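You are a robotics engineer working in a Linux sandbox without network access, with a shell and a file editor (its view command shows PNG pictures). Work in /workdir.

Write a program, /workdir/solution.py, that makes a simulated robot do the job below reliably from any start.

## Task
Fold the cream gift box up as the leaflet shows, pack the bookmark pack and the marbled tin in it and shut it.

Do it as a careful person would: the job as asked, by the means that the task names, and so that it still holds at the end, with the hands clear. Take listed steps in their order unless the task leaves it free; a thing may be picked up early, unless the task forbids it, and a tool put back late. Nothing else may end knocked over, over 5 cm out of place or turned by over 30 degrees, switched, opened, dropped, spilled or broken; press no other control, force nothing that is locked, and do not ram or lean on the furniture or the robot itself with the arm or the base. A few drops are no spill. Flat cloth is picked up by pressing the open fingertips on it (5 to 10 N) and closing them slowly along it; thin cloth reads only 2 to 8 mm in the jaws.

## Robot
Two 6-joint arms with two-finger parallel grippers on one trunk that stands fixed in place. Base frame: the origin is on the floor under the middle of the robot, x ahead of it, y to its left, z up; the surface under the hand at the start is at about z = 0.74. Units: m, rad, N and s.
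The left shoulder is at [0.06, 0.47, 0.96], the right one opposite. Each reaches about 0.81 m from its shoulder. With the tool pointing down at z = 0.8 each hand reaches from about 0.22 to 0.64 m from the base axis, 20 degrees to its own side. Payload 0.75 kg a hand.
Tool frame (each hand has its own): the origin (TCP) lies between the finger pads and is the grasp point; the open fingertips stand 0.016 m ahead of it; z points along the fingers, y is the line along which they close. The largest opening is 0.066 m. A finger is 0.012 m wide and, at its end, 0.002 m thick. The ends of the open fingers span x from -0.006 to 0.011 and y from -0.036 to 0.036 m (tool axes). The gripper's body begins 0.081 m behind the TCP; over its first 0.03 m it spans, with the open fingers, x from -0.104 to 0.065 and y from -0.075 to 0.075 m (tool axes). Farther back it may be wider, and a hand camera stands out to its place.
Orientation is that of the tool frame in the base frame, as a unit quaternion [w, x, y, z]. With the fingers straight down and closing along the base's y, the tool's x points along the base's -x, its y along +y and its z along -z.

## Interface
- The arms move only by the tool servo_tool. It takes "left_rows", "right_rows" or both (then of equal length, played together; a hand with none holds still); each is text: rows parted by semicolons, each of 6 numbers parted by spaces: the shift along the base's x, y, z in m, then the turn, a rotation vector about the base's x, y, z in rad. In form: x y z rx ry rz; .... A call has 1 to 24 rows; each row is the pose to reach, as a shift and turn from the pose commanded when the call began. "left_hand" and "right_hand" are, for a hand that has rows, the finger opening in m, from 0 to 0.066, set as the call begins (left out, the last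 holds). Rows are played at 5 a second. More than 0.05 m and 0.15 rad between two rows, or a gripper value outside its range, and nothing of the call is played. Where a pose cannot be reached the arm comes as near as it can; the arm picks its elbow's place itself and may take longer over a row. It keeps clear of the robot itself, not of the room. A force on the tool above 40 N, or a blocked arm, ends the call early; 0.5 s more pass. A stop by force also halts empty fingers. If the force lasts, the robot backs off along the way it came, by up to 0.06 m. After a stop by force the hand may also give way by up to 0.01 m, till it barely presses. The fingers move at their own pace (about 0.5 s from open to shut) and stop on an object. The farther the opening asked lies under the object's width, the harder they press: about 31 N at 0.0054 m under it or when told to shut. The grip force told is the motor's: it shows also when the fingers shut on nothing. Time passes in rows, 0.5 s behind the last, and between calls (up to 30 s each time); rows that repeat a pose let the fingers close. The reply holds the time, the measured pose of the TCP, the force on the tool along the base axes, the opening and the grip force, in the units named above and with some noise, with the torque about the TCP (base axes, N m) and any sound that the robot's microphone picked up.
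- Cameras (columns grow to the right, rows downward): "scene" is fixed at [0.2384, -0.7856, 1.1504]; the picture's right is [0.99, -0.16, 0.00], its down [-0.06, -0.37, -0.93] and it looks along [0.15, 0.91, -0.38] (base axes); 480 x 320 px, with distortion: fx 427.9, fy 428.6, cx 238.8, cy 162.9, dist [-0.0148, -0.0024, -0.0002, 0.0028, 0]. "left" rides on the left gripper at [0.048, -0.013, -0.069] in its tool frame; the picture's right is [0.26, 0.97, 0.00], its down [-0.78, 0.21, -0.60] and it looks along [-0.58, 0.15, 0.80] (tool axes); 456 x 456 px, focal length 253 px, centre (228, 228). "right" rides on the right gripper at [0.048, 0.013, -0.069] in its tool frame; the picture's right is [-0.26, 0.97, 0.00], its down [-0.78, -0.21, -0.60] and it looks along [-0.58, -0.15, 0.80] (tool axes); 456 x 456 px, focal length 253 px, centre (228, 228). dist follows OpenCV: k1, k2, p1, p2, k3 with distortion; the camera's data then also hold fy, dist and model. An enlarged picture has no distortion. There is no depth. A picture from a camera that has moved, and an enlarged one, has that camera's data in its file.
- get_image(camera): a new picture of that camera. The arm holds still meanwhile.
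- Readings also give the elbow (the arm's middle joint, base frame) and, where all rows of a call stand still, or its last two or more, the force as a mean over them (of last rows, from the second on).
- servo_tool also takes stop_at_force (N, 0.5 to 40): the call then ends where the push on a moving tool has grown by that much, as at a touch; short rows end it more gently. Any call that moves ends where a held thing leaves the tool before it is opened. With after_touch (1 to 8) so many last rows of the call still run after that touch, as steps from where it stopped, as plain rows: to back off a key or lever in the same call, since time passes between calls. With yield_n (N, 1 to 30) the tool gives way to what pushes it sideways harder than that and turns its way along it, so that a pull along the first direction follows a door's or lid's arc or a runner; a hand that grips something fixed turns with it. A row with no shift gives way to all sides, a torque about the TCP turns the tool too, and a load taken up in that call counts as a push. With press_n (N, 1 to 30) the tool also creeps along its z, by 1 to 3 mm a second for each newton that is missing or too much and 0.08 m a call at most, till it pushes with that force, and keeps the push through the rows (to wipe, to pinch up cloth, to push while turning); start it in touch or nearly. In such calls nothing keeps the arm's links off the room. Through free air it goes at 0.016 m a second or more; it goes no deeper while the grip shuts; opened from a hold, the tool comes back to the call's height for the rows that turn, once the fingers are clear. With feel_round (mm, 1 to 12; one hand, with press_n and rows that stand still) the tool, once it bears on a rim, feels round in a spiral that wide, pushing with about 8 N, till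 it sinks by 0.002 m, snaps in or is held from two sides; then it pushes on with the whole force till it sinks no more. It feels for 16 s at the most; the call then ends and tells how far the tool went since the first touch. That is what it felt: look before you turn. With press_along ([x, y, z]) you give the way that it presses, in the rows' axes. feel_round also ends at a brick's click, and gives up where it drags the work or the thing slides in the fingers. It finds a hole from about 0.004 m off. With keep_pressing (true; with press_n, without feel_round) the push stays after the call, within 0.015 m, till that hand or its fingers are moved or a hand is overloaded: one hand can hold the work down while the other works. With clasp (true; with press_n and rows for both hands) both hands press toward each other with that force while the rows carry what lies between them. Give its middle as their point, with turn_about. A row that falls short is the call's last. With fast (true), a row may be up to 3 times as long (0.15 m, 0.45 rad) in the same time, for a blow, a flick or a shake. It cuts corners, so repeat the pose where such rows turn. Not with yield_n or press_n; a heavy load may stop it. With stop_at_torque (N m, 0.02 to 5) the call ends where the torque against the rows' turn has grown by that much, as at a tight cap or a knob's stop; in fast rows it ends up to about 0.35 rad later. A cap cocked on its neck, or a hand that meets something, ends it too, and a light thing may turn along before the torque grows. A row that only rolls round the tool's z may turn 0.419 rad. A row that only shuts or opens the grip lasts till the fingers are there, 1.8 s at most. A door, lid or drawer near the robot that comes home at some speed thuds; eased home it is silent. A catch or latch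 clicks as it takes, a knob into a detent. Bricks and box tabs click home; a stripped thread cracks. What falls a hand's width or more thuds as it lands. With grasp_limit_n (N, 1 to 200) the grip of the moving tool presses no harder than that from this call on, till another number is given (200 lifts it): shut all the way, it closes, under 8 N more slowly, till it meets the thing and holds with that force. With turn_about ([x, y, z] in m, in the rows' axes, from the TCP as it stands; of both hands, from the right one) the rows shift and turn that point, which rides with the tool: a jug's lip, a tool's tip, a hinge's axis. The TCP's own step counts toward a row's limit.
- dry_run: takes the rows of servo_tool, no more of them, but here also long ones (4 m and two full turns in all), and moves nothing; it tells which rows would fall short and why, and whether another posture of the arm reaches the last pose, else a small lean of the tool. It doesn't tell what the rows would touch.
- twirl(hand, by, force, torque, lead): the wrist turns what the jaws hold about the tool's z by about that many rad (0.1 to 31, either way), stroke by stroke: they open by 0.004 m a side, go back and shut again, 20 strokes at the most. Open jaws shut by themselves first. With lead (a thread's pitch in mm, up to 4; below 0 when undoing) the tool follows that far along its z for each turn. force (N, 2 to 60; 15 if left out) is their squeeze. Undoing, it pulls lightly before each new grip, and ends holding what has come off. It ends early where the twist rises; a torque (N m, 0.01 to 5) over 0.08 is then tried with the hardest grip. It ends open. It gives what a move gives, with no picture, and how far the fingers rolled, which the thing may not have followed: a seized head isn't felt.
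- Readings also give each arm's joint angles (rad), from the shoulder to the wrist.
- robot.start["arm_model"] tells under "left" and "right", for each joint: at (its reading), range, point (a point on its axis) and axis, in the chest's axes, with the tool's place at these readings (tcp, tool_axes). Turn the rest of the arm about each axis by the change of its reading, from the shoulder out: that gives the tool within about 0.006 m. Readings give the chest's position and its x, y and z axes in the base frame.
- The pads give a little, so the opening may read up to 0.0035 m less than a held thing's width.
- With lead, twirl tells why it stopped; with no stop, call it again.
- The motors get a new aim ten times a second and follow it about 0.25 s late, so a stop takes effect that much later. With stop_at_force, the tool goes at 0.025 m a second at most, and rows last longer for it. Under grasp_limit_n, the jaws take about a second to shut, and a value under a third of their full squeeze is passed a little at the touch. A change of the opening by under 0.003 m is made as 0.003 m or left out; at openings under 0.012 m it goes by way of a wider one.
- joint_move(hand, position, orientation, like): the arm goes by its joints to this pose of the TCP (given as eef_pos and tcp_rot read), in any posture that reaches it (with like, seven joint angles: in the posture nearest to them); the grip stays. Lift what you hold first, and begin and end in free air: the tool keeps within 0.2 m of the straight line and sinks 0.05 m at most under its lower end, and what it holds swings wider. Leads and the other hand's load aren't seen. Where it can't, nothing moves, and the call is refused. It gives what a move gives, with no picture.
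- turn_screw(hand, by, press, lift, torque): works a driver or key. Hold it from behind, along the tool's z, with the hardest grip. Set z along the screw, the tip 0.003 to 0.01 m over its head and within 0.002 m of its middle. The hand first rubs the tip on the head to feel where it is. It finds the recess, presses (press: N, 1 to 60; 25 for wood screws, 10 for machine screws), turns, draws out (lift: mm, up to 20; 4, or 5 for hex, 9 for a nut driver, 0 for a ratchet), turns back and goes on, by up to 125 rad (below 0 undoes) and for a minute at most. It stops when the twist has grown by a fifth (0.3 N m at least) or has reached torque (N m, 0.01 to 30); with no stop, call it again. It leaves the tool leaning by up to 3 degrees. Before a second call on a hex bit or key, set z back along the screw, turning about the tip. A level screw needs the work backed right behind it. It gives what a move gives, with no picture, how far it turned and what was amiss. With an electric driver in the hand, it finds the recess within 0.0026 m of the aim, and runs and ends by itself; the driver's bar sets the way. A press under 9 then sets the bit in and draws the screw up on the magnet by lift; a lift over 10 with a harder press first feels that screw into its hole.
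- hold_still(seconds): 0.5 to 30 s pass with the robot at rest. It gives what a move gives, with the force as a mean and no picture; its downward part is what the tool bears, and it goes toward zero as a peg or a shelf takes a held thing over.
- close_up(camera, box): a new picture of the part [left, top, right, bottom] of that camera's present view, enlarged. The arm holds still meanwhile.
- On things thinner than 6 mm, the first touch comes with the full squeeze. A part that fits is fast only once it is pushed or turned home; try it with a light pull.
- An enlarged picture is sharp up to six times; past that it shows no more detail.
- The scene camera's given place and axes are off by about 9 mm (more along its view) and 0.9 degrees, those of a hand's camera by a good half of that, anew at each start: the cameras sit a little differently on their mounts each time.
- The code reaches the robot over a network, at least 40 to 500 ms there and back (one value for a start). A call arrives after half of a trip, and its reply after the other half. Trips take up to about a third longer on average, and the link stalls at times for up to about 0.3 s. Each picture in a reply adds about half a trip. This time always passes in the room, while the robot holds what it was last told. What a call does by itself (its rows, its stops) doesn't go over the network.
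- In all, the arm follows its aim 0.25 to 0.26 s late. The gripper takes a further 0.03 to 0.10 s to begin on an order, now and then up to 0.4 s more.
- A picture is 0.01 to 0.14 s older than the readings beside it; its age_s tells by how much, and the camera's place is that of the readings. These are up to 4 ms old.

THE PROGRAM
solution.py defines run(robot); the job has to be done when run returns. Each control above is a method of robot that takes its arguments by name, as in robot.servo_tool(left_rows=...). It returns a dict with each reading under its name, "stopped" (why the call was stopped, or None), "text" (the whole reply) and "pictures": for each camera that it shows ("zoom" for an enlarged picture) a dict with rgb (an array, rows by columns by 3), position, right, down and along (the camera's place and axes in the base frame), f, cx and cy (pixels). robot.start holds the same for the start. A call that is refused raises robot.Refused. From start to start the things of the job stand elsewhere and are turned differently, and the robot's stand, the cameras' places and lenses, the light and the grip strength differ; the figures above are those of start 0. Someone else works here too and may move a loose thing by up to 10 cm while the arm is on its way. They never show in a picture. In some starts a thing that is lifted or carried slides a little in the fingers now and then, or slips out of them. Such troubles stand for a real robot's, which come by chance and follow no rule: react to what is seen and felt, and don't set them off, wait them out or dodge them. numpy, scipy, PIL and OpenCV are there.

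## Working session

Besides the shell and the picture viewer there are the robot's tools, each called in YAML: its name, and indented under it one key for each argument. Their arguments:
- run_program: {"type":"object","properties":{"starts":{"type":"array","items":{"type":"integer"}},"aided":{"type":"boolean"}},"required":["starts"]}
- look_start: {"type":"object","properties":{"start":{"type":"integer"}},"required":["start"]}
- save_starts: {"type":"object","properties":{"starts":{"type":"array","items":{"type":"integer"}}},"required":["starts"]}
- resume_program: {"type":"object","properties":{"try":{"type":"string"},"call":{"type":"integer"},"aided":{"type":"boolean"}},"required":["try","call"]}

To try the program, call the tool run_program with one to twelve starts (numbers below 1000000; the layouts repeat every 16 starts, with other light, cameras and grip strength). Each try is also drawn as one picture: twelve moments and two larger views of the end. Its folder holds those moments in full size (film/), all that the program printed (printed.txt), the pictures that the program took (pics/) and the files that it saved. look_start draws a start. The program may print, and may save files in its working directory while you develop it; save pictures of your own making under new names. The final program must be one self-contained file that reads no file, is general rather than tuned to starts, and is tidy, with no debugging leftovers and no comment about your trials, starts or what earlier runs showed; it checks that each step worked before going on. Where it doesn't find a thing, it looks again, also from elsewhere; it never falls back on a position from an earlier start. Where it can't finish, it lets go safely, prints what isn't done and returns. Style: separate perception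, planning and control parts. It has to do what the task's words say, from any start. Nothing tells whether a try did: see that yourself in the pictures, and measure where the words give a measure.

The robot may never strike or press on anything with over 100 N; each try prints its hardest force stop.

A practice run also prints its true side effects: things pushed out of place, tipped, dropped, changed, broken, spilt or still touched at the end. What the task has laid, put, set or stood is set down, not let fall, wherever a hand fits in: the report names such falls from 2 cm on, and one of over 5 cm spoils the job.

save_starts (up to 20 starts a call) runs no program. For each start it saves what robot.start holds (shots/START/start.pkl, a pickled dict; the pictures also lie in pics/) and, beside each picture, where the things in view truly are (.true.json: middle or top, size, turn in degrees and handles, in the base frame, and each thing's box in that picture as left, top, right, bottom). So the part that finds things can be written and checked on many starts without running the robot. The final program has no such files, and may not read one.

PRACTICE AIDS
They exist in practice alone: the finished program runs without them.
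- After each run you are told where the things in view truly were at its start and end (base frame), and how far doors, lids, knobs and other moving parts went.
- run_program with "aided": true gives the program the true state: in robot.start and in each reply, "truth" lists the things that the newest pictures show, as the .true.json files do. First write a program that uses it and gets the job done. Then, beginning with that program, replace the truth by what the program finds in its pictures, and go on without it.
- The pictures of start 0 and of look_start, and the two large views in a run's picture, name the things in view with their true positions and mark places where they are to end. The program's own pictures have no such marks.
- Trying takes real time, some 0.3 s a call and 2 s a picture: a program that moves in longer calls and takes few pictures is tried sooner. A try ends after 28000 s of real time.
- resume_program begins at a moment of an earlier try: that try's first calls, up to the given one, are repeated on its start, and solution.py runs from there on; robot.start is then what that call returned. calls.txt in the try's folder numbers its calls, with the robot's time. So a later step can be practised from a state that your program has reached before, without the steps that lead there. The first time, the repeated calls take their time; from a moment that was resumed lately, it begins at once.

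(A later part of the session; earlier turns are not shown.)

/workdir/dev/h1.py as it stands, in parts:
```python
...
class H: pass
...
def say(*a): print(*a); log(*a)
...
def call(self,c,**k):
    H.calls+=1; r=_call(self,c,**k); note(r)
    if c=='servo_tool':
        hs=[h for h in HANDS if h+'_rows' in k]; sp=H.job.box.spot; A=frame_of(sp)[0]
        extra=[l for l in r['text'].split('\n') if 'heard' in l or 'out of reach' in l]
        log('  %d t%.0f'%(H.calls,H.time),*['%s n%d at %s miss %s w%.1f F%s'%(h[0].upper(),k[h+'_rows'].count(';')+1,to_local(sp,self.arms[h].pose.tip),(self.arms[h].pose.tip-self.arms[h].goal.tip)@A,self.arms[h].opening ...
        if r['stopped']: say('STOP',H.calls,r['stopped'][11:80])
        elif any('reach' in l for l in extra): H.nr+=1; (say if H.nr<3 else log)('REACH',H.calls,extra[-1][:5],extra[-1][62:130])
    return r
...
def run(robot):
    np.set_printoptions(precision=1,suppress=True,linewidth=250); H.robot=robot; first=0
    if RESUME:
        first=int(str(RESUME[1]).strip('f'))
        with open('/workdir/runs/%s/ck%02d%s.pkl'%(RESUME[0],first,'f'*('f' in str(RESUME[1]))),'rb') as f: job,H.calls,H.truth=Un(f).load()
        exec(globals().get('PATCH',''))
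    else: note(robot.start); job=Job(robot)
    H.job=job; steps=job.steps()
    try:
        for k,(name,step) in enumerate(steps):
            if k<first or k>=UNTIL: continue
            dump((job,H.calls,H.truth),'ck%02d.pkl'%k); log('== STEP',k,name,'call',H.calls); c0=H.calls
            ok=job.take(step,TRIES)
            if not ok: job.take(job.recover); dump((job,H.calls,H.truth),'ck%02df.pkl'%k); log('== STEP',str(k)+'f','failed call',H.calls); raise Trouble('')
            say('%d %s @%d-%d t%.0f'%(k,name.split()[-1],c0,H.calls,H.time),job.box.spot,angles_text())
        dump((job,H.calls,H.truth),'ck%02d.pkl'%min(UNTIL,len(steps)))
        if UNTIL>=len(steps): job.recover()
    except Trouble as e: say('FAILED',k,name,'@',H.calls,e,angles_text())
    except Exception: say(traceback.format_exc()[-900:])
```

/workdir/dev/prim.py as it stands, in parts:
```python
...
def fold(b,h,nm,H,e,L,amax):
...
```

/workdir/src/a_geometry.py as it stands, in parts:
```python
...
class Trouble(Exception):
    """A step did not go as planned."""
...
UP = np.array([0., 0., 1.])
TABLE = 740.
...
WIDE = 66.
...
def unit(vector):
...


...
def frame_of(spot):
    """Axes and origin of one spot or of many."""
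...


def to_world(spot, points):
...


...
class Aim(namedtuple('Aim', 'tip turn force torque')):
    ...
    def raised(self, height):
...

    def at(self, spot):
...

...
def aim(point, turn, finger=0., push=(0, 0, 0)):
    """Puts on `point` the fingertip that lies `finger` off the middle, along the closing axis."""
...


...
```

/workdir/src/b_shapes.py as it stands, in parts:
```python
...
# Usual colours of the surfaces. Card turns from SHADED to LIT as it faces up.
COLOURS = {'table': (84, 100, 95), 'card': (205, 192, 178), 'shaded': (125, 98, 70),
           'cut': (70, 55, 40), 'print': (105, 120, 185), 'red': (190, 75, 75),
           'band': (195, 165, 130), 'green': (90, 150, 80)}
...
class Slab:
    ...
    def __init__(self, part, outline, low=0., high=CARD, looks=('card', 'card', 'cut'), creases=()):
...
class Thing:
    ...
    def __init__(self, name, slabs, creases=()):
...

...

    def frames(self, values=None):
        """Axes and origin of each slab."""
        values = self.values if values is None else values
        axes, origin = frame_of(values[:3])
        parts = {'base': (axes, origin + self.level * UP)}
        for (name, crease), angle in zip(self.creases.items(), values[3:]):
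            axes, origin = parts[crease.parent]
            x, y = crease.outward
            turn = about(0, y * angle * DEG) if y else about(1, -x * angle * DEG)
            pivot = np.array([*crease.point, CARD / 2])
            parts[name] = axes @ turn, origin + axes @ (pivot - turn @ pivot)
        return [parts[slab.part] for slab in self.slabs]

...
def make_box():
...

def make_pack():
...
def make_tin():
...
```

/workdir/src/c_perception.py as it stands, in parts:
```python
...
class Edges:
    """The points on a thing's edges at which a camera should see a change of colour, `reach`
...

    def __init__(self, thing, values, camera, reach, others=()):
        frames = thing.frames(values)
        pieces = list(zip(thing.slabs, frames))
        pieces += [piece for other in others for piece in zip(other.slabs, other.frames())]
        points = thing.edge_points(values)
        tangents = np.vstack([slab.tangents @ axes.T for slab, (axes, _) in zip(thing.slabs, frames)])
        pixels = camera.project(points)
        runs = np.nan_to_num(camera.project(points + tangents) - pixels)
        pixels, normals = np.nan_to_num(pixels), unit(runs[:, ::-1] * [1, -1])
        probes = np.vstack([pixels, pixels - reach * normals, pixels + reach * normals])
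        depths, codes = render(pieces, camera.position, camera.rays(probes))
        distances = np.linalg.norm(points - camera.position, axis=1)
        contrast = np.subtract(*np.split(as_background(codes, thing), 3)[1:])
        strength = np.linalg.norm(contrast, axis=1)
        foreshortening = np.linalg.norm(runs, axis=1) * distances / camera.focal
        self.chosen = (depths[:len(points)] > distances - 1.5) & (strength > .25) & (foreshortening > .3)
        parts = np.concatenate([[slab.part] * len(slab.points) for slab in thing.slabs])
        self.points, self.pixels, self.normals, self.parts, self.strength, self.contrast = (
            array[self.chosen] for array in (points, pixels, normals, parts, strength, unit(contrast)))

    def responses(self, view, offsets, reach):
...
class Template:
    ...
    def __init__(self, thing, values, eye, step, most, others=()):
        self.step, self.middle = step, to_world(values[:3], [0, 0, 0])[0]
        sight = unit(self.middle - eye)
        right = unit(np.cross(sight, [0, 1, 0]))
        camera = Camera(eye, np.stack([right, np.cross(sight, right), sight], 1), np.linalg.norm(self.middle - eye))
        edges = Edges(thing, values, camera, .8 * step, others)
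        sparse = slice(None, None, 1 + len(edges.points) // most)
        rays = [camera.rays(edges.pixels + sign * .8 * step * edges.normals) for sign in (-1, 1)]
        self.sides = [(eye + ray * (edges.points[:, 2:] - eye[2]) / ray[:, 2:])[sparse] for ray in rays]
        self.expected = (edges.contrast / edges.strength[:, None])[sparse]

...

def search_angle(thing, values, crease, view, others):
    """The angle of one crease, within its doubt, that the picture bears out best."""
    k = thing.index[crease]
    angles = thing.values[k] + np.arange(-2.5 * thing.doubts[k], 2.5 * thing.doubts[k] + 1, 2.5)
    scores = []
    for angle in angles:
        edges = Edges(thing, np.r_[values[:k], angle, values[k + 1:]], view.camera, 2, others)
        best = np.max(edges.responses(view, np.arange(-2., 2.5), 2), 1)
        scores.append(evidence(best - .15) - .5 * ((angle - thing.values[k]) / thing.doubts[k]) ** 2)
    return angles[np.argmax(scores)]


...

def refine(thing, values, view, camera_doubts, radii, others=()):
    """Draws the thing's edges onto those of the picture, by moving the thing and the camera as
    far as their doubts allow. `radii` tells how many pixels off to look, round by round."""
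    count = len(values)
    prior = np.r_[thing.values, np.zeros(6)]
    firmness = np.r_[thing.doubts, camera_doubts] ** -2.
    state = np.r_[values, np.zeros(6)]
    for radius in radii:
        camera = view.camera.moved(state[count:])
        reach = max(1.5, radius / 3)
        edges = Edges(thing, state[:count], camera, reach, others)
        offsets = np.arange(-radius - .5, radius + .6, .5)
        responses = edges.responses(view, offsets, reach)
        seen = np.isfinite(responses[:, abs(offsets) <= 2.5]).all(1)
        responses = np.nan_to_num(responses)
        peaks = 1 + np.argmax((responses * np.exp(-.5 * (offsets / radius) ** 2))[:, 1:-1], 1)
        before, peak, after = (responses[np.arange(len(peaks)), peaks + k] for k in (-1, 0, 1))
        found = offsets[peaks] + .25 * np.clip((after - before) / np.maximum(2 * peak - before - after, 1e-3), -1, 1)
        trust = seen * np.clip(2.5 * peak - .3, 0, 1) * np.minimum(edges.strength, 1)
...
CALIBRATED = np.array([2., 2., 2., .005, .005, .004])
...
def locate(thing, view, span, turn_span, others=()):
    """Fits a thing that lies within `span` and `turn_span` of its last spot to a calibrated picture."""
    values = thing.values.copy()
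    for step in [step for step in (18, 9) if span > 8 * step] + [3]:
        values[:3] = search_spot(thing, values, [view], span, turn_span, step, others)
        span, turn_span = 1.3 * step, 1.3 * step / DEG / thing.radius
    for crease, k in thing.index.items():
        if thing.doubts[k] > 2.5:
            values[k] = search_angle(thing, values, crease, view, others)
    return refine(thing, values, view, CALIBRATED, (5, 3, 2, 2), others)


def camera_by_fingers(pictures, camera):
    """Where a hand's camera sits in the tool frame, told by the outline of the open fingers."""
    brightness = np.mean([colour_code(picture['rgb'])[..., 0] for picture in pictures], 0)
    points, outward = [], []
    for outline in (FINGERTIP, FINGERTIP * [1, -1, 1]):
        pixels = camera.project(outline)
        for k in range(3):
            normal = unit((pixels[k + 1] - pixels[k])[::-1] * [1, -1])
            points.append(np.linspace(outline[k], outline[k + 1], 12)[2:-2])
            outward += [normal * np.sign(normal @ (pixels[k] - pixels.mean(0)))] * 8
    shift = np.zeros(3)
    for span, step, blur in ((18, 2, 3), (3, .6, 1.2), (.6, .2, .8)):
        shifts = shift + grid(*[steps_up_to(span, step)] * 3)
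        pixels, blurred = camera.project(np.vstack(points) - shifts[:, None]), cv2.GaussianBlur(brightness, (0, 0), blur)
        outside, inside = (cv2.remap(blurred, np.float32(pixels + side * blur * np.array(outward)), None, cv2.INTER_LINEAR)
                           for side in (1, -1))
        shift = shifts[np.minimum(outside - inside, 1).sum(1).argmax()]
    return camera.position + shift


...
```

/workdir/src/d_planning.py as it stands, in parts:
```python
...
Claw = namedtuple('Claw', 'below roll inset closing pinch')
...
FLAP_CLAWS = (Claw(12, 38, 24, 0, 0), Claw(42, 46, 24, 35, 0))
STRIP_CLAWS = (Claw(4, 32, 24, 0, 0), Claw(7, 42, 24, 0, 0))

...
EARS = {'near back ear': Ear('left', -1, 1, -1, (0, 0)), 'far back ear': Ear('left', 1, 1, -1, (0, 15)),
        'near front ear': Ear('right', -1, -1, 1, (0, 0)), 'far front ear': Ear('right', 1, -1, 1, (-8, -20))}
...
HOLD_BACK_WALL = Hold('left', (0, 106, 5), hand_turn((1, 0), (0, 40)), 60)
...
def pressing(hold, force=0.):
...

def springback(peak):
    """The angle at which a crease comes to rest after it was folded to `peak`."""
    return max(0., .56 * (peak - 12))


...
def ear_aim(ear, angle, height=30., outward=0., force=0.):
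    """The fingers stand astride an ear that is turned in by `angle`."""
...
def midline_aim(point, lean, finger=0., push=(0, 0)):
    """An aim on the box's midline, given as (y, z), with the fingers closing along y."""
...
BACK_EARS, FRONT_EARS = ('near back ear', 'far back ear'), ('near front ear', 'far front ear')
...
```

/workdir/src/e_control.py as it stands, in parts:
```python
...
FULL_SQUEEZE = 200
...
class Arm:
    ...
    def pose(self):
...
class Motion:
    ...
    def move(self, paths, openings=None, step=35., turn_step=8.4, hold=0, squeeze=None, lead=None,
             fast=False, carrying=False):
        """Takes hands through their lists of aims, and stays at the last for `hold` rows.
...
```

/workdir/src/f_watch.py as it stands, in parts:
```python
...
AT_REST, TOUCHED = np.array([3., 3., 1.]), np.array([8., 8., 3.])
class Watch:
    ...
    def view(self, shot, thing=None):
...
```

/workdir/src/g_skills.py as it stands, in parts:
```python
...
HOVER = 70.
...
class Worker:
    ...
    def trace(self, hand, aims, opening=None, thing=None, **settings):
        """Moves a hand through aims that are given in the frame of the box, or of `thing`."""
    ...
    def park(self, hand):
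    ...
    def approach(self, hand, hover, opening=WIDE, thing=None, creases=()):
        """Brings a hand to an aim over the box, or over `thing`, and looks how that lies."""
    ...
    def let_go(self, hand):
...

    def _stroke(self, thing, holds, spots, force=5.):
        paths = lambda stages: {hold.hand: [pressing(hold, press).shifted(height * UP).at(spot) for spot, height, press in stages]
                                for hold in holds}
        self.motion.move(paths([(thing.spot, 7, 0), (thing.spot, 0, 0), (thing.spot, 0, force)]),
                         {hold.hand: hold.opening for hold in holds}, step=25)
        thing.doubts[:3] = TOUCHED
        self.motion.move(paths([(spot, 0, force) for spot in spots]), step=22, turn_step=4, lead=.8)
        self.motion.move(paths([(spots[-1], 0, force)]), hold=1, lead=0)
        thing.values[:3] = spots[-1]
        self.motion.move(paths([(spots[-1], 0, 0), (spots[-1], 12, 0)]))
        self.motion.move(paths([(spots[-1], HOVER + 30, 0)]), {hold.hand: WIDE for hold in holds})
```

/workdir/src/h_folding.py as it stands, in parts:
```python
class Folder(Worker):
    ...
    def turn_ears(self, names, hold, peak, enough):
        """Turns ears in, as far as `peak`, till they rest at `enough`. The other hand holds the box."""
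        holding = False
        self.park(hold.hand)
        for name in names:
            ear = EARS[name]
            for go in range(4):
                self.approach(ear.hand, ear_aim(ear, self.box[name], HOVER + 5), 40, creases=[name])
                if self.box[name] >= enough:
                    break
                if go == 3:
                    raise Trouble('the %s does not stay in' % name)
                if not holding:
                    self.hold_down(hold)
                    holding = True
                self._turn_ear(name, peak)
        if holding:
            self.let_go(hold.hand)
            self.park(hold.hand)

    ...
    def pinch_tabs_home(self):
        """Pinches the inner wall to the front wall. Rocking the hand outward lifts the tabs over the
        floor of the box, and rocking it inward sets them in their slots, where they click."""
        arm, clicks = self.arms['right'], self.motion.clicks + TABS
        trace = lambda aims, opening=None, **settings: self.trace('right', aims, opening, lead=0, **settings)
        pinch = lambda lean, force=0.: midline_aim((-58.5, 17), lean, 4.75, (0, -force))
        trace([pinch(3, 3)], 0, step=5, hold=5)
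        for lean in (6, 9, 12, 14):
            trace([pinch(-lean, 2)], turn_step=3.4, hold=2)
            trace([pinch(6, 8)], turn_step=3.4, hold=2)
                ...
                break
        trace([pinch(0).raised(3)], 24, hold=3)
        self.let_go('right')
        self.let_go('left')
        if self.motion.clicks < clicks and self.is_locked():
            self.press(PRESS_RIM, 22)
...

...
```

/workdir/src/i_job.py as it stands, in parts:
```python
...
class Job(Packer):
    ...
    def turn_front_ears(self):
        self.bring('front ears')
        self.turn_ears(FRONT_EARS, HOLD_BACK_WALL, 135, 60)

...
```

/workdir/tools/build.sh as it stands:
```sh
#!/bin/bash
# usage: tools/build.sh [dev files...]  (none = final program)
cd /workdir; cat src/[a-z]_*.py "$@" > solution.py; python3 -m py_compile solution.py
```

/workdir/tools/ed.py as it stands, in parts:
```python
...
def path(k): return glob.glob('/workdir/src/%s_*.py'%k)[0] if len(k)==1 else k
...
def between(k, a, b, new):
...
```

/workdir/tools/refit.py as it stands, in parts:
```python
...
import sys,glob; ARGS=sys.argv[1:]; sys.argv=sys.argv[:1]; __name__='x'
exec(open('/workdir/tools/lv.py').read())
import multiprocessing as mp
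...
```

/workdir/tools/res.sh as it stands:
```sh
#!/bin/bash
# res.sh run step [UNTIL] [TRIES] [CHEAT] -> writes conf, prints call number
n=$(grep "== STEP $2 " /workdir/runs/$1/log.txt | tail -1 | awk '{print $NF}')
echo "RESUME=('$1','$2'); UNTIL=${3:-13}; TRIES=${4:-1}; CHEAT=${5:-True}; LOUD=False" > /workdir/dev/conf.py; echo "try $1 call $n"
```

```bash
cd /workdir; cp -r src /tmp/src_bak1; cat > tmp/e1.py <<'EOF'
import sys; sys.path.insert(0,'/workdir/tools'); from ed import *
sub('b',"'shaded': (125, 98, 70),","'shaded': (160, 140, 115),")
sub('b',"'cut': (70, 55, 40)","'cut': (115, 95, 70)")
sub('b','''    def frames(self, values=None):''','''    def doubtful_parts(self):
        """The parts that hang on a crease whose angle is hardly known."""
        parts = []
        for name, crease in self.creases.items():
            if crease.parent in parts or self.doubts[self.index[name]] > 6:
                parts.append(name)
        return parts

    def frames(self, values=None):''')
sub('c','''    def __init__(self, thing, values, camera, reach, others=()):
        frames''','''    def __init__(self, thing, values, camera, reach, others=(), ignored=()):
        frames''')
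sub('c','''        self.chosen = (depths[:len(points)] > distances - 1.5) & (strength > .25) & (foreshortening > .3)
        parts = np.concatenate([[slab.part] * len(slab.points) for slab in thing.slabs])
''','''        parts = np.concatenate([[slab.part] * len(slab.points) for slab in thing.slabs])
        self.chosen = ((depths[:len(points)] > distances - 1.5) & (strength > .25) & (foreshortening > .3)
                       & ~np.isin(parts, ignored))
''')
sub('c',"edges = Edges(thing, values, camera, .8 * step, others)","edges = Edges(thing, values, camera, .8 * step, others, thing.doubtful_parts())")
sub('c','''def search_angle(thing, values, crease, view, others):''','''def search_angle(thing, values, crease, view, camera, others):''')
sub('c',"values[k + 1:]], view.camera, 2, others)","values[k + 1:]], camera, 2, others)")
sub('c',"def refine(thing, values, view, camera_doubts, radii, others=()):","def refine(thing, values, view, camera_doubts, radii, others=(), ignored=()):")
sub('c',"edges = Edges(thing, state[:count], camera, reach, others)","edges = Edges(thing, state[:count], camera, reach, others, ignored)")
between('c','''    for crease, k in thing.index.items():
        if thing.doubts[k] > 2.5:''','''def camera_by_fingers''','''    rough = refine(thing, values, view, CALIBRATED, (5, 3), others, thing.doubtful_parts())
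    values = rough.values
    for crease, k in thing.index.items():
        if thing.doubts[k] > 2.5:
            values[k] = search_angle(thing, values, crease, view, rough.camera, others)
    return refine(thing, values, view, CALIBRATED, (4, 3, 2, 2), others)


''')
EOF
python3 tmp/e1.py; time OMP_NUM_THREADS=1 OPENBLAS_NUM_THREADS=1 python3 tools/refit.py '063*' '062*'
```

```text
271 new q pct [0.5  0.68 0.83] old [0.34 0.6  0.8 ] fails new 8 old 21
2/1:290 q0.53/0.52 n227 d8
2/1:478 q0.03/0.10 n257 d145 back 90/37~3.4(p90~4) lid 90/1~4.0(p90~4)
2/10:083 q0.20/0.18 n77 d1
2/12:120 q0.85/0.48 n115 d6
2/12:310 q0.46/0.48 n299 d0
2/12:313 q0.53/0.36 n385 d31
2/12:320 q0.56/0.43 n311 d28
3/18:077 q0.23/0.21 n66 d0
3/18:167 q0.82/0.36 n114 d7
3/18:247 q0.69/0.15 n126 d73
3/22:121 q0.89/0.53 n92 d7
3/26:175 q0.85/0.51 n114 d5
3/26:251 q0.14/0.16 n215 d6
3/26:311 q0.48/0.33 n71 d4
3/26:349 q0.72/0.58 n173 d0 near front ear 76/84~2.6(p42~22)
3/26:360 q0.80/0.53 n87 d3
real	1m28.053s
user	2m45.781s
sys	0m6.391s
```

```bash
cd /workdir
cat > tmp/e1.py <<'EOF'
import sys; sys.path.insert(0,'/workdir/tools'); from ed import *
sub('d',"STRIP_CLAWS = (Claw(4, 32, 24, 0, 0), Claw(7, 42, 24, 0, 0))","STRIP_CLAWS = (Claw(3.5, 32, 24, 0, 0),)")
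sub('d','''def springback(peak):''','''def dragging(hold, spots, force, friction=.5):
    """Aims that press on a thing and overcome its friction on the table, from the second spot on."""
    ways = unit(np.diff(to_world(spots, hold.point)[:, 0], axis=0))
    return [aim(to_world(spot, hold.point)[0], frame_of(spot)[0] @ hold.turn, push=force * (friction * way - UP))
            for spot, way in zip(spots[1:], ways)]


def springback(peak):''')
between('g','    def _stroke(self',None,'''    def _stroke(self, thing, holds, spots, force=5.):
        over = lambda spot, stages: {hold.hand: [pressing(hold, press).raised(height).at(spot) for height, press in stages]
                                     for hold in holds}
        self.motion.move(over(thing.spot, [(7, 0), (0, 0), (0, force)]), {hold.hand: hold.opening for hold in holds}, step=25)
        thing.doubts[:3] = TOUCHED
        paths = {hold.hand: dragging(hold, np.vstack([thing.spot, spots]), force) for hold in holds}
        self.motion.move(paths, step=22, turn_step=4, lead=.8)
        self.motion.move({hand: path[-1:] for hand, path in paths.items()}, hold=1, lead=0)
        thing.values[:3] = spots[-1]
        self.motion.move(over(spots[-1], [(0, 0), (12, 0)]))
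        self.motion.move(over(spots[-1], [(HOVER + 30, 0)]), {hold.hand: WIDE for hold in holds})


''')
between('h','''        holding = False
        self.park(hold.hand)''','''                if not holding:''','''        holding = False
        self.park(hold.hand)
        for name in names:
            ear = EARS[name]
            for go in range(4):
                self.approach(ear.hand, ear_aim(ear, self.box[name], HOVER + 5), 40, creases=[name])
                if self.box[name] >= enough - 8 * go:
                    break
                if go == 3:
                    raise Trouble('the %s does not stay in' % name)
''')
sub('i',"self.turn_ears(FRONT_EARS, HOLD_BACK_WALL, 135, 60)","self.turn_ears(FRONT_EARS, HOLD_BACK_WALL, 153, 78)")
between('h','''        pinch = lambda lean, force=0.: midline_aim((-58.5, 17)''','''        self.let_go('right')
        self.let_go('left')
        if self.motion''','''        pinch = lambda height, lean, force=0.: midline_aim((-58.5, height), lean, 4.75, (0, -force))
        height = 17
        trace([pinch(height, 3, 3)], 0, step=5, hold=5)
        for lean in (6, 9, 12, 14, 14):
            trace([pinch(height, -lean, 2)], squeeze=FULL_SQUEEZE, turn_step=3.4, hold=2)
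            trace([pinch(height, 0, 4)], turn_step=3.4, hold=2)
            if arm.opening < 10.3:
                height -= 4
                trace([pinch(height, 0, 4)], 0, squeeze=10, hold=2)
                trace([pinch(height, 0, force) for force in (9, 14, 18)], hold=3)
            if self.motion.clicks >= clicks or height < 8:
                break
        trace([pinch(arm.pose.tip[2] - TABLE, 0)], hold=1)
        trace([pinch(arm.pose.tip[2] - TABLE, 0)], 24, squeeze=FULL_SQUEEZE, hold=3)
''')
sub('/workdir/dev/h1.py',"if r['stopped']: say('STOP',H.calls,r['stopped'][11:80])","if r['stopped']: (log if 'left the tool' in r['stopped'] else say)('STOP',H.calls,r['stopped'][11:200].replace('the commanded pose is now the measured one','').replace('the force on the tool passed its limit at',''))")
sub('/workdir/dev/h1.py',"        exec(globals().get('PATCH',''))","        for t,n in zip([job.box]+job.watch.items,(make_box(),make_pack(),make_tin())): t.slabs=n.slabs; t.is_red=n.is_red\n        exec(globals().get('PATCH',''))")
EOF
python3 tmp/e1.py; sed -n 128,178p src/a_geometry.py | grep -n "def \|force" ; tools/res.sh 063_start31 2 3 1 False; tools/build.sh dev/h1.py
```

```text
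10:def hand_turn(closing, lean=(0, 0)):
17:class Aim(namedtuple('Aim', 'tip turn force torque')):
18:    """A goal for a hand: the point between the fingertips, the tool's axes, and the force
22:    def tcp(self):
25:    def shifted(self, shift):
28:    def raised(self, height):
31:    def at(self, spot):
33:        return Aim(axes @ self.tip + origin, axes @ self.turn, axes @ self.force, axes @ self.torque)
35:    def toward(self, other, part):
38:        return Aim(mix(self.tip, other.tip), turn, mix(self.force, other.force),
42:def aim(point, turn, finger=0., push=(0, 0, 0)):
49:def aim_of_tool(tcp, turn):
try 063_start31 call 49
```

resume_program:
  try: "063_start31"
  call: 49
  aided: true

```text
start 31: the program ran to its end; ended at 144 s after 38 calls; force stops 0; side effects: none; picture: runs/064_start31/film.png
truly, at the start (base frame, m): cream gift box middle [0.318, -0.036, 0.741], turned -26.0 degrees; bookmark pack middle [0.537, -0.243, 0.749], turned -124.0 degrees; cream gift box inside top [0.319, -0.034, 0.743], turned -26.0 degrees; marbled tin middle [0.398, -0.278, 0.75], turned -24.0 degrees; cream gift box left back ear middle [0.254, 0.095, 0.741], turned to 0.0 degrees (shut 90.0, open 0.0); cream gift box back wall middle [0.357, 0.046, 0.741], turned to -0.0 degrees (shut 90.0, open 0.0); cream gift box left side middle [0.214, 0.014, 0.741], turned to 0.0 degrees (shut 90.0, open 0.0); cream gift box right front ear middle [0.382, -0.169, 0.741], turned to -0.0 degrees (shut 90.0, open 0.0); cream gift box left lid wing middle [0.301, 0.17, 0.741], turned to 0.0 degrees (shut 90.0, open 0.0); cream gift box lid middle [0.394, 0.122, 0.741], turned to -0.0 degrees (shut 90.0, open 0.0); cream gift box inner wall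 middle [0.256, -0.165, 0.741], turned to 0.0 degrees (shut 90.0, open 0.0); cream gift box front wall middle [0.279, -0.117, 0.741], turned to -0.0 degrees (shut 90.0, open 0.0); cream gift box wall top middle [0.267, -0.141, 0.741], turned to -0.0 degrees (shut 90.0, open 0.0); cream gift box right back ear middle [0.461, -0.005, 0.741], turned to 0.0 degrees (shut 90.0, open 0.0); cream gift box right side middle [0.422, -0.085, 0.741], turned to 0.0 degrees (shut 90.0, open 0.0); cream gift box lid flap middle [0.429, 0.195, 0.741], turned to 0.0 degrees (shut 90.0, open 0.0)
truly, at the end (base frame, m): cream gift box middle [0.391, 0.122, 0.742], turned -1.0 degrees; bookmark pack middle [0.537, -0.243, 0.749], turned -124.0 degrees; cream gift box inside top [0.391, 0.124, 0.743], turned -1.0 degrees; marbled tin middle [0.398, -0.278, 0.75], turned -24.0 degrees; cream gift box left back ear middle [0.279, 0.215, 0.742], turned to 0.1 degrees (shut 90.0, open 0.0); cream gift box left side middle [0.276, 0.125, 0.742], turned to 0.2 degrees (shut 90.0, open 0.0); cream gift box left lid wing middle [0.291, 0.303, 0.742], turned to 0.2 degrees (shut 90.0, open 0.0); cream gift box back wall middle [0.394, 0.212, 0.742], turned to 0.0 degrees (shut 90.0, open 0.0); cream gift box left front ear middle [0.274, 0.033, 0.742], turned to 0.2 degrees (shut 90.0, open 0.0); cream gift box lid middle [0.396, 0.297, 0.741], turned to -0.0 degrees (shut 90.0, open 0.0); cream gift box front wall middle [0.389, 0.032, 0.742], turned to -0.0 degrees (shut 90.0, open 0.0); cream gift box wall top middle [0.389, 0.005, 0.742], turned to -0.1 degrees (shut 90.0, open 0.0); cream gift box lid flap middle [0.398, 0.378, 0.742], turned to 0.3 degrees (shut 90.0, open 0.0); cream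 gift box inner wall middle [0.388, -0.021, 0.742], turned to 0.1 degrees (shut 90.0, open 0.0); cream gift box right back ear middle [0.508, 0.209, 0.742], turned to 0.2 degrees (shut 90.0, open 0.0); cream gift box right side middle [0.507, 0.119, 0.742], turned to 0.2 degrees (shut 90.0, open 0.0)
truly, parts that move: cream gift box left back ear turns from 90 (shut) to 0 (open) degrees: 0 at the start, 0 to 0.1 on the way, 0.1 at the end; cream gift box back wall turns from 90 (shut) to 0 (open) degrees: -0 at the start, -0 to -0 on the way, 0 at the end; cream gift box left side turns from 90 (shut) to 0 (open) degrees: 0 at the start, 0 to 0.2 on the way, 0.2 at the end; cream gift box right front ear turns from 90 (shut) to 0 (open) degrees: -0 at the start, -0 to 0.1 on the way, 0.1 at the end; cream gift box left lid wing turns from 90 (shut) to 0 (open) degrees: 0 at the start, 0 to 0.2 on the way, 0.2 at the end; cream gift box lid turns from 90 (shut) to 0 (open) degrees: -0 at the start, -0 to -0 on the way, -0 at the end; cream gift box inner wall turns from 90 (shut) to 0 (open) degrees: 0 at the start, 0 to 0.1 on the way, 0.1 at the end; cream gift box front wall turns from 90 (shut) to 0 (open) degrees: -0 at the start, -0 to -0 on the way, -0 at the end
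2 ready @49-87 t144 [390.7 122.9  -1.3]
```

```bash
cd /workdir; ls; cat dev/conf.py; wc -l src/*; cat dev/h1.py; cat tools/res.sh; ls runs | tail -12
```

```text
__pycache__
dev
pics
runs
shots
solution.py
src
start0
tmp
tools
RESUME=('063_start31','2'); UNTIL=3; TRIES=1; CHEAT=False; LOUD=False
   179 src/a_geometry.py
   206 src/b_shapes.py
   395 src/c_perception.py
   475 src/d_planning.py
   227 src/e_control.py
   105 src/f_watch.py
   142 src/g_skills.py
   277 src/h_folding.py
   123 src/i_job.py
  2129 total


# ---------------- dev harness
import pickle,os,time,traceback,json
exec(open('/workdir/dev/conf.py').read())
NAMES={'front':'front wall','rim':'wall top','inner':'inner wall','back':'back wall','lid':'lid','flap':'lid flap'}
for _a,_b in (('near','left'),('far','right')):
    NAMES.update({_a+' side':_b+' side',_a+' front ear':_b+' front ear',_a+' back ear':_b+' back ear',_a+' wing':_b+' lid wing'})
SHORT={k:''.join(w[0] for w in k.split()) if ' ' in k else k[:2] for k in NAMES}
class H: pass
H.truth={}; H.nr=0; H.calls=0; H.time=0; H.looks=0; H.fresh=set()
def log(*a):
    with open('log.txt','a') as f: f.write(' '.join(map(str,a))+'\n')
def say(*a): print(*a); log(*a)
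def note(r):
    if r.get('truth'): H.fresh=set()
    for t in r.get('truth',[]):
        n=t['name'].replace('cream gift box','').strip() or 'box'; H.truth[n]=t; H.fresh.add(n)
    H.time=r.get('time',H.time)
def true_angles(): return {k:H.truth[n]['now'] for k,n in NAMES.items() if n in H.truth}
def true_spot():
    T=H.truth; loc={'left side':(-91.5,0),'right side':(91.5,0),'front wall':(0,-66.6),'back wall':(0,66.6)}
    ns=[n for n in loc if n in H.fresh]
    if len(ns)<2: return np.full(3,np.nan)
    A=np.array([loc[n] for n in ns]); B=1000*np.array([T[n]['pivot'][:2] for n in ns]); a=A-A.mean(0);bb=B-B.mean(0)
    y=np.arctan2((a[:,0]*bb[:,1]-a[:,1]*bb[:,0]).sum(),(a*bb).sum()); return np.r_[B.mean(0)-about(2,y)[:2,:2]@A.mean(0),y/DEG]
def angles_text(): return ' '.join('%s=%.0f'%(SHORT[k],v) for k,v in true_angles().items() if abs(v)>1.5 and NAMES[k] in H.fresh)
class Pk(pickle.Pickler):
    def persistent_id(s,o):
        if o is H.robot: return 'robot'
        if isinstance(o,type) and globals().get(o.__name__) is o: return o.__name__
class Un(pickle.Unpickler):
    def persistent_load(s,n): return H.robot if n=='robot' else globals()[n]
def dump(o,p):
    with open(p,'wb') as f: Pk(f).dump(o)
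_call=Motion.call
def call(self,c,**k):
    H.calls+=1; r=_call(self,c,**k); note(r)
    if c=='servo_tool':
        hs=[h for h in HANDS if h+'_rows' in k]; sp=H.job.box.spot; A=frame_of(sp)[0]
        extra=[l for l in r['text'].split('\n') if 'heard' in l or 'out of reach' in l]
        log('  %d t%.0f'%(H.calls,H.time),*['%s n%d at %s miss %s w%.1f F%s'%(h[0].upper(),k[h+'_rows'].count(';')+1,to_local(sp,self.arms[h].pose.tip),(self.arms[h].pose.tip-self.arms[h].goal.tip)@A,self.arms[h].opening,np.round(np.array(r[h+'_ft_force'])@A)) for h in hs],'|',angles_text(),*extra)
        if r['stopped']: (log if 'left the tool' in r['stopped'] else say)('STOP',H.calls,r['stopped'][11:200].replace('the commanded pose is now the measured one','').replace('the force on the tool passed its limit at',''))
        elif any('reach' in l for l in extra): H.nr+=1; (say if H.nr<3 else log)('REACH',H.calls,extra[-1][:5],extra[-1][62:130])
    return r
Motion.call=call
_shoot=Watch.shoot
def shoot(self,hand): H.shot=_shoot(self,hand); return H.shot
Watch.shoot=shoot
_adopt=Watch._adopt
def adopt(self,thing,fit): H.fits.append(fit); return _adopt(self,thing,fit)
Watch._adopt=adopt; H.fits=[]
_look=Watch.look
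def look(self,hand,thing,searches=(NEAR,),load=None,guesses=({},)):
    prior=(thing.values.copy(),thing.doubts.copy()); H.fits=[]; eye=pickle.loads(pickle.dumps((self.arms[hand].eye.errors,self.arms[hand].eye.bias)))
    t0=time.process_time(); ok=_look(self,hand,thing,searches,load,guesses); H.looks+=1; f=H.fits[-1]; v=self.view(H.shot)
    dump(dict(rgb=H.shot.picture['rgb'],camera=v.camera,hidden=v.hidden,name=thing.name,prior=prior,fit=f,ok=ok,searches=searches,guesses=guesses,level=thing.level,others=[(o.name,o.values.copy(),o.level) for o in self.others(thing)],truth=true_angles(),fresh=[k for k in NAMES if NAMES[k] in H.fresh],spot=true_spot()),'look%03d.pkl'%H.calls)
    s='LOOK %d %s %s ok=%d q=%.2f n=%d tries=%d cpu%.1f spot %s d%s bias %s'%(H.calls,hand[0],thing.name,ok,quality(f),len(f.seen),len(H.fits),time.process_time()-t0,f.values[:3],f.values[:3]-prior[0][:3],self.arms[hand].eye.bias)
    bad=not ok
    if thing.creases:
        e=f.values[:3]-true_spot(); e[2]=wrapped(e[2]); s+=' err %s'%e
        for k,a in true_angles().items():
            i=thing.index[k]
            if NAMES[k] in H.fresh and (abs(a)>1.5 or abs(f.values[i])>1.5):
                s+=' %s=%.0f/%.0f~%.0f'%(SHORT[k],f.values[i],a,f.doubts[i]); bad|=abs(f.values[i]-a)>max(7,3*f.doubts[i]) and k not in('rim','inner')
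            if CHEAT and NAMES[k] in H.fresh: thing.expect(k,a,2 if a>3 else .5)
    else:
        t=H.truth.get(thing.name) or H.truth.get('marbled tin'); s+=' true %s %.0f'%(1000*np.array(t['centre']),t['yaw']) if t else ''
    (say if bad and LOUD else log)(s); return ok
Watch.look=look
_sight=Watch.sight_blank
def sight(self,shot):
    ok=_sight(self,shot); log('SIGHT',H.calls,shot.hand[0],ok,self.box.spot,true_spot()); return ok
Watch.sight_blank=sight
_take=Job.take
def print(*a,**k):
    import builtins
    if a and a[0]=='Trouble:': a=a+('@%d'%H.calls,); log(*a)
    builtins.print(*a,**k)
def run(robot):
    np.set_printoptions(precision=1,suppress=True,linewidth=250); H.robot=robot; first=0
    if RESUME:
        first=int(str(RESUME[1]).strip('f'))
        with open('/workdir/runs/%s/ck%02d%s.pkl'%(RESUME[0],first,'f'*('f' in str(RESUME[1]))),'rb') as f: job,H.calls,H.truth=Un(f).load()
        for t,n in zip([job.box]+job.watch.items,(make_box(),make_pack(),make_tin())): t.slabs=n.slabs; t.is_red=n.is_red
        exec(globals().get('PATCH',''))
    else: note(robot.start); job=Job(robot)
    H.job=job; steps=job.steps()
    try:
        for k,(name,step) in enumerate(steps):
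            if k<first or k>=UNTIL: continue
            dump((job,H.calls,H.truth),'ck%02d.pkl'%k); log('== STEP',k,name,'call',H.calls); c0=H.calls
            ok=job.take(step,TRIES)
            if not ok: job.take(job.recover); dump((job,H.calls,H.truth),'ck%02df.pkl'%k); log('== STEP',str(k)+'f','failed call',H.calls); raise Trouble('')
            say('%d %s @%d-%d t%.0f'%(k,name.split()[-1],c0,H.calls,H.time),job.box.spot,angles_text())
        dump((job,H.calls,H.truth),'ck%02d.pkl'%min(UNTIL,len(steps)))
        if UNTIL>=len(steps): job.recover()
    except Trouble as e: say('FAILED',k,name,'@',H.calls,e,angles_text())
    except Exception: say(traceback.format_exc()[-900:])
#!/bin/bash
# res.sh run step [UNTIL] [TRIES] [CHEAT] -> writes conf, prints call number
n=$(grep "== STEP $2 " /workdir/runs/$1/log.txt | tail -1 | awk '{print $NF}')
echo "RESUME=('$1','$2'); UNTIL=${3:-13}; TRIES=${4:-1}; CHEAT=${5:-True}; LOUD=False" > /workdir/dev/conf.py; echo "try $1 call $n"
061_start12
061_start2
062_start1
062_start10
062_start12
063_start16
063_start18
063_start22
063_start26
063_start28
063_start31
064_start31
```

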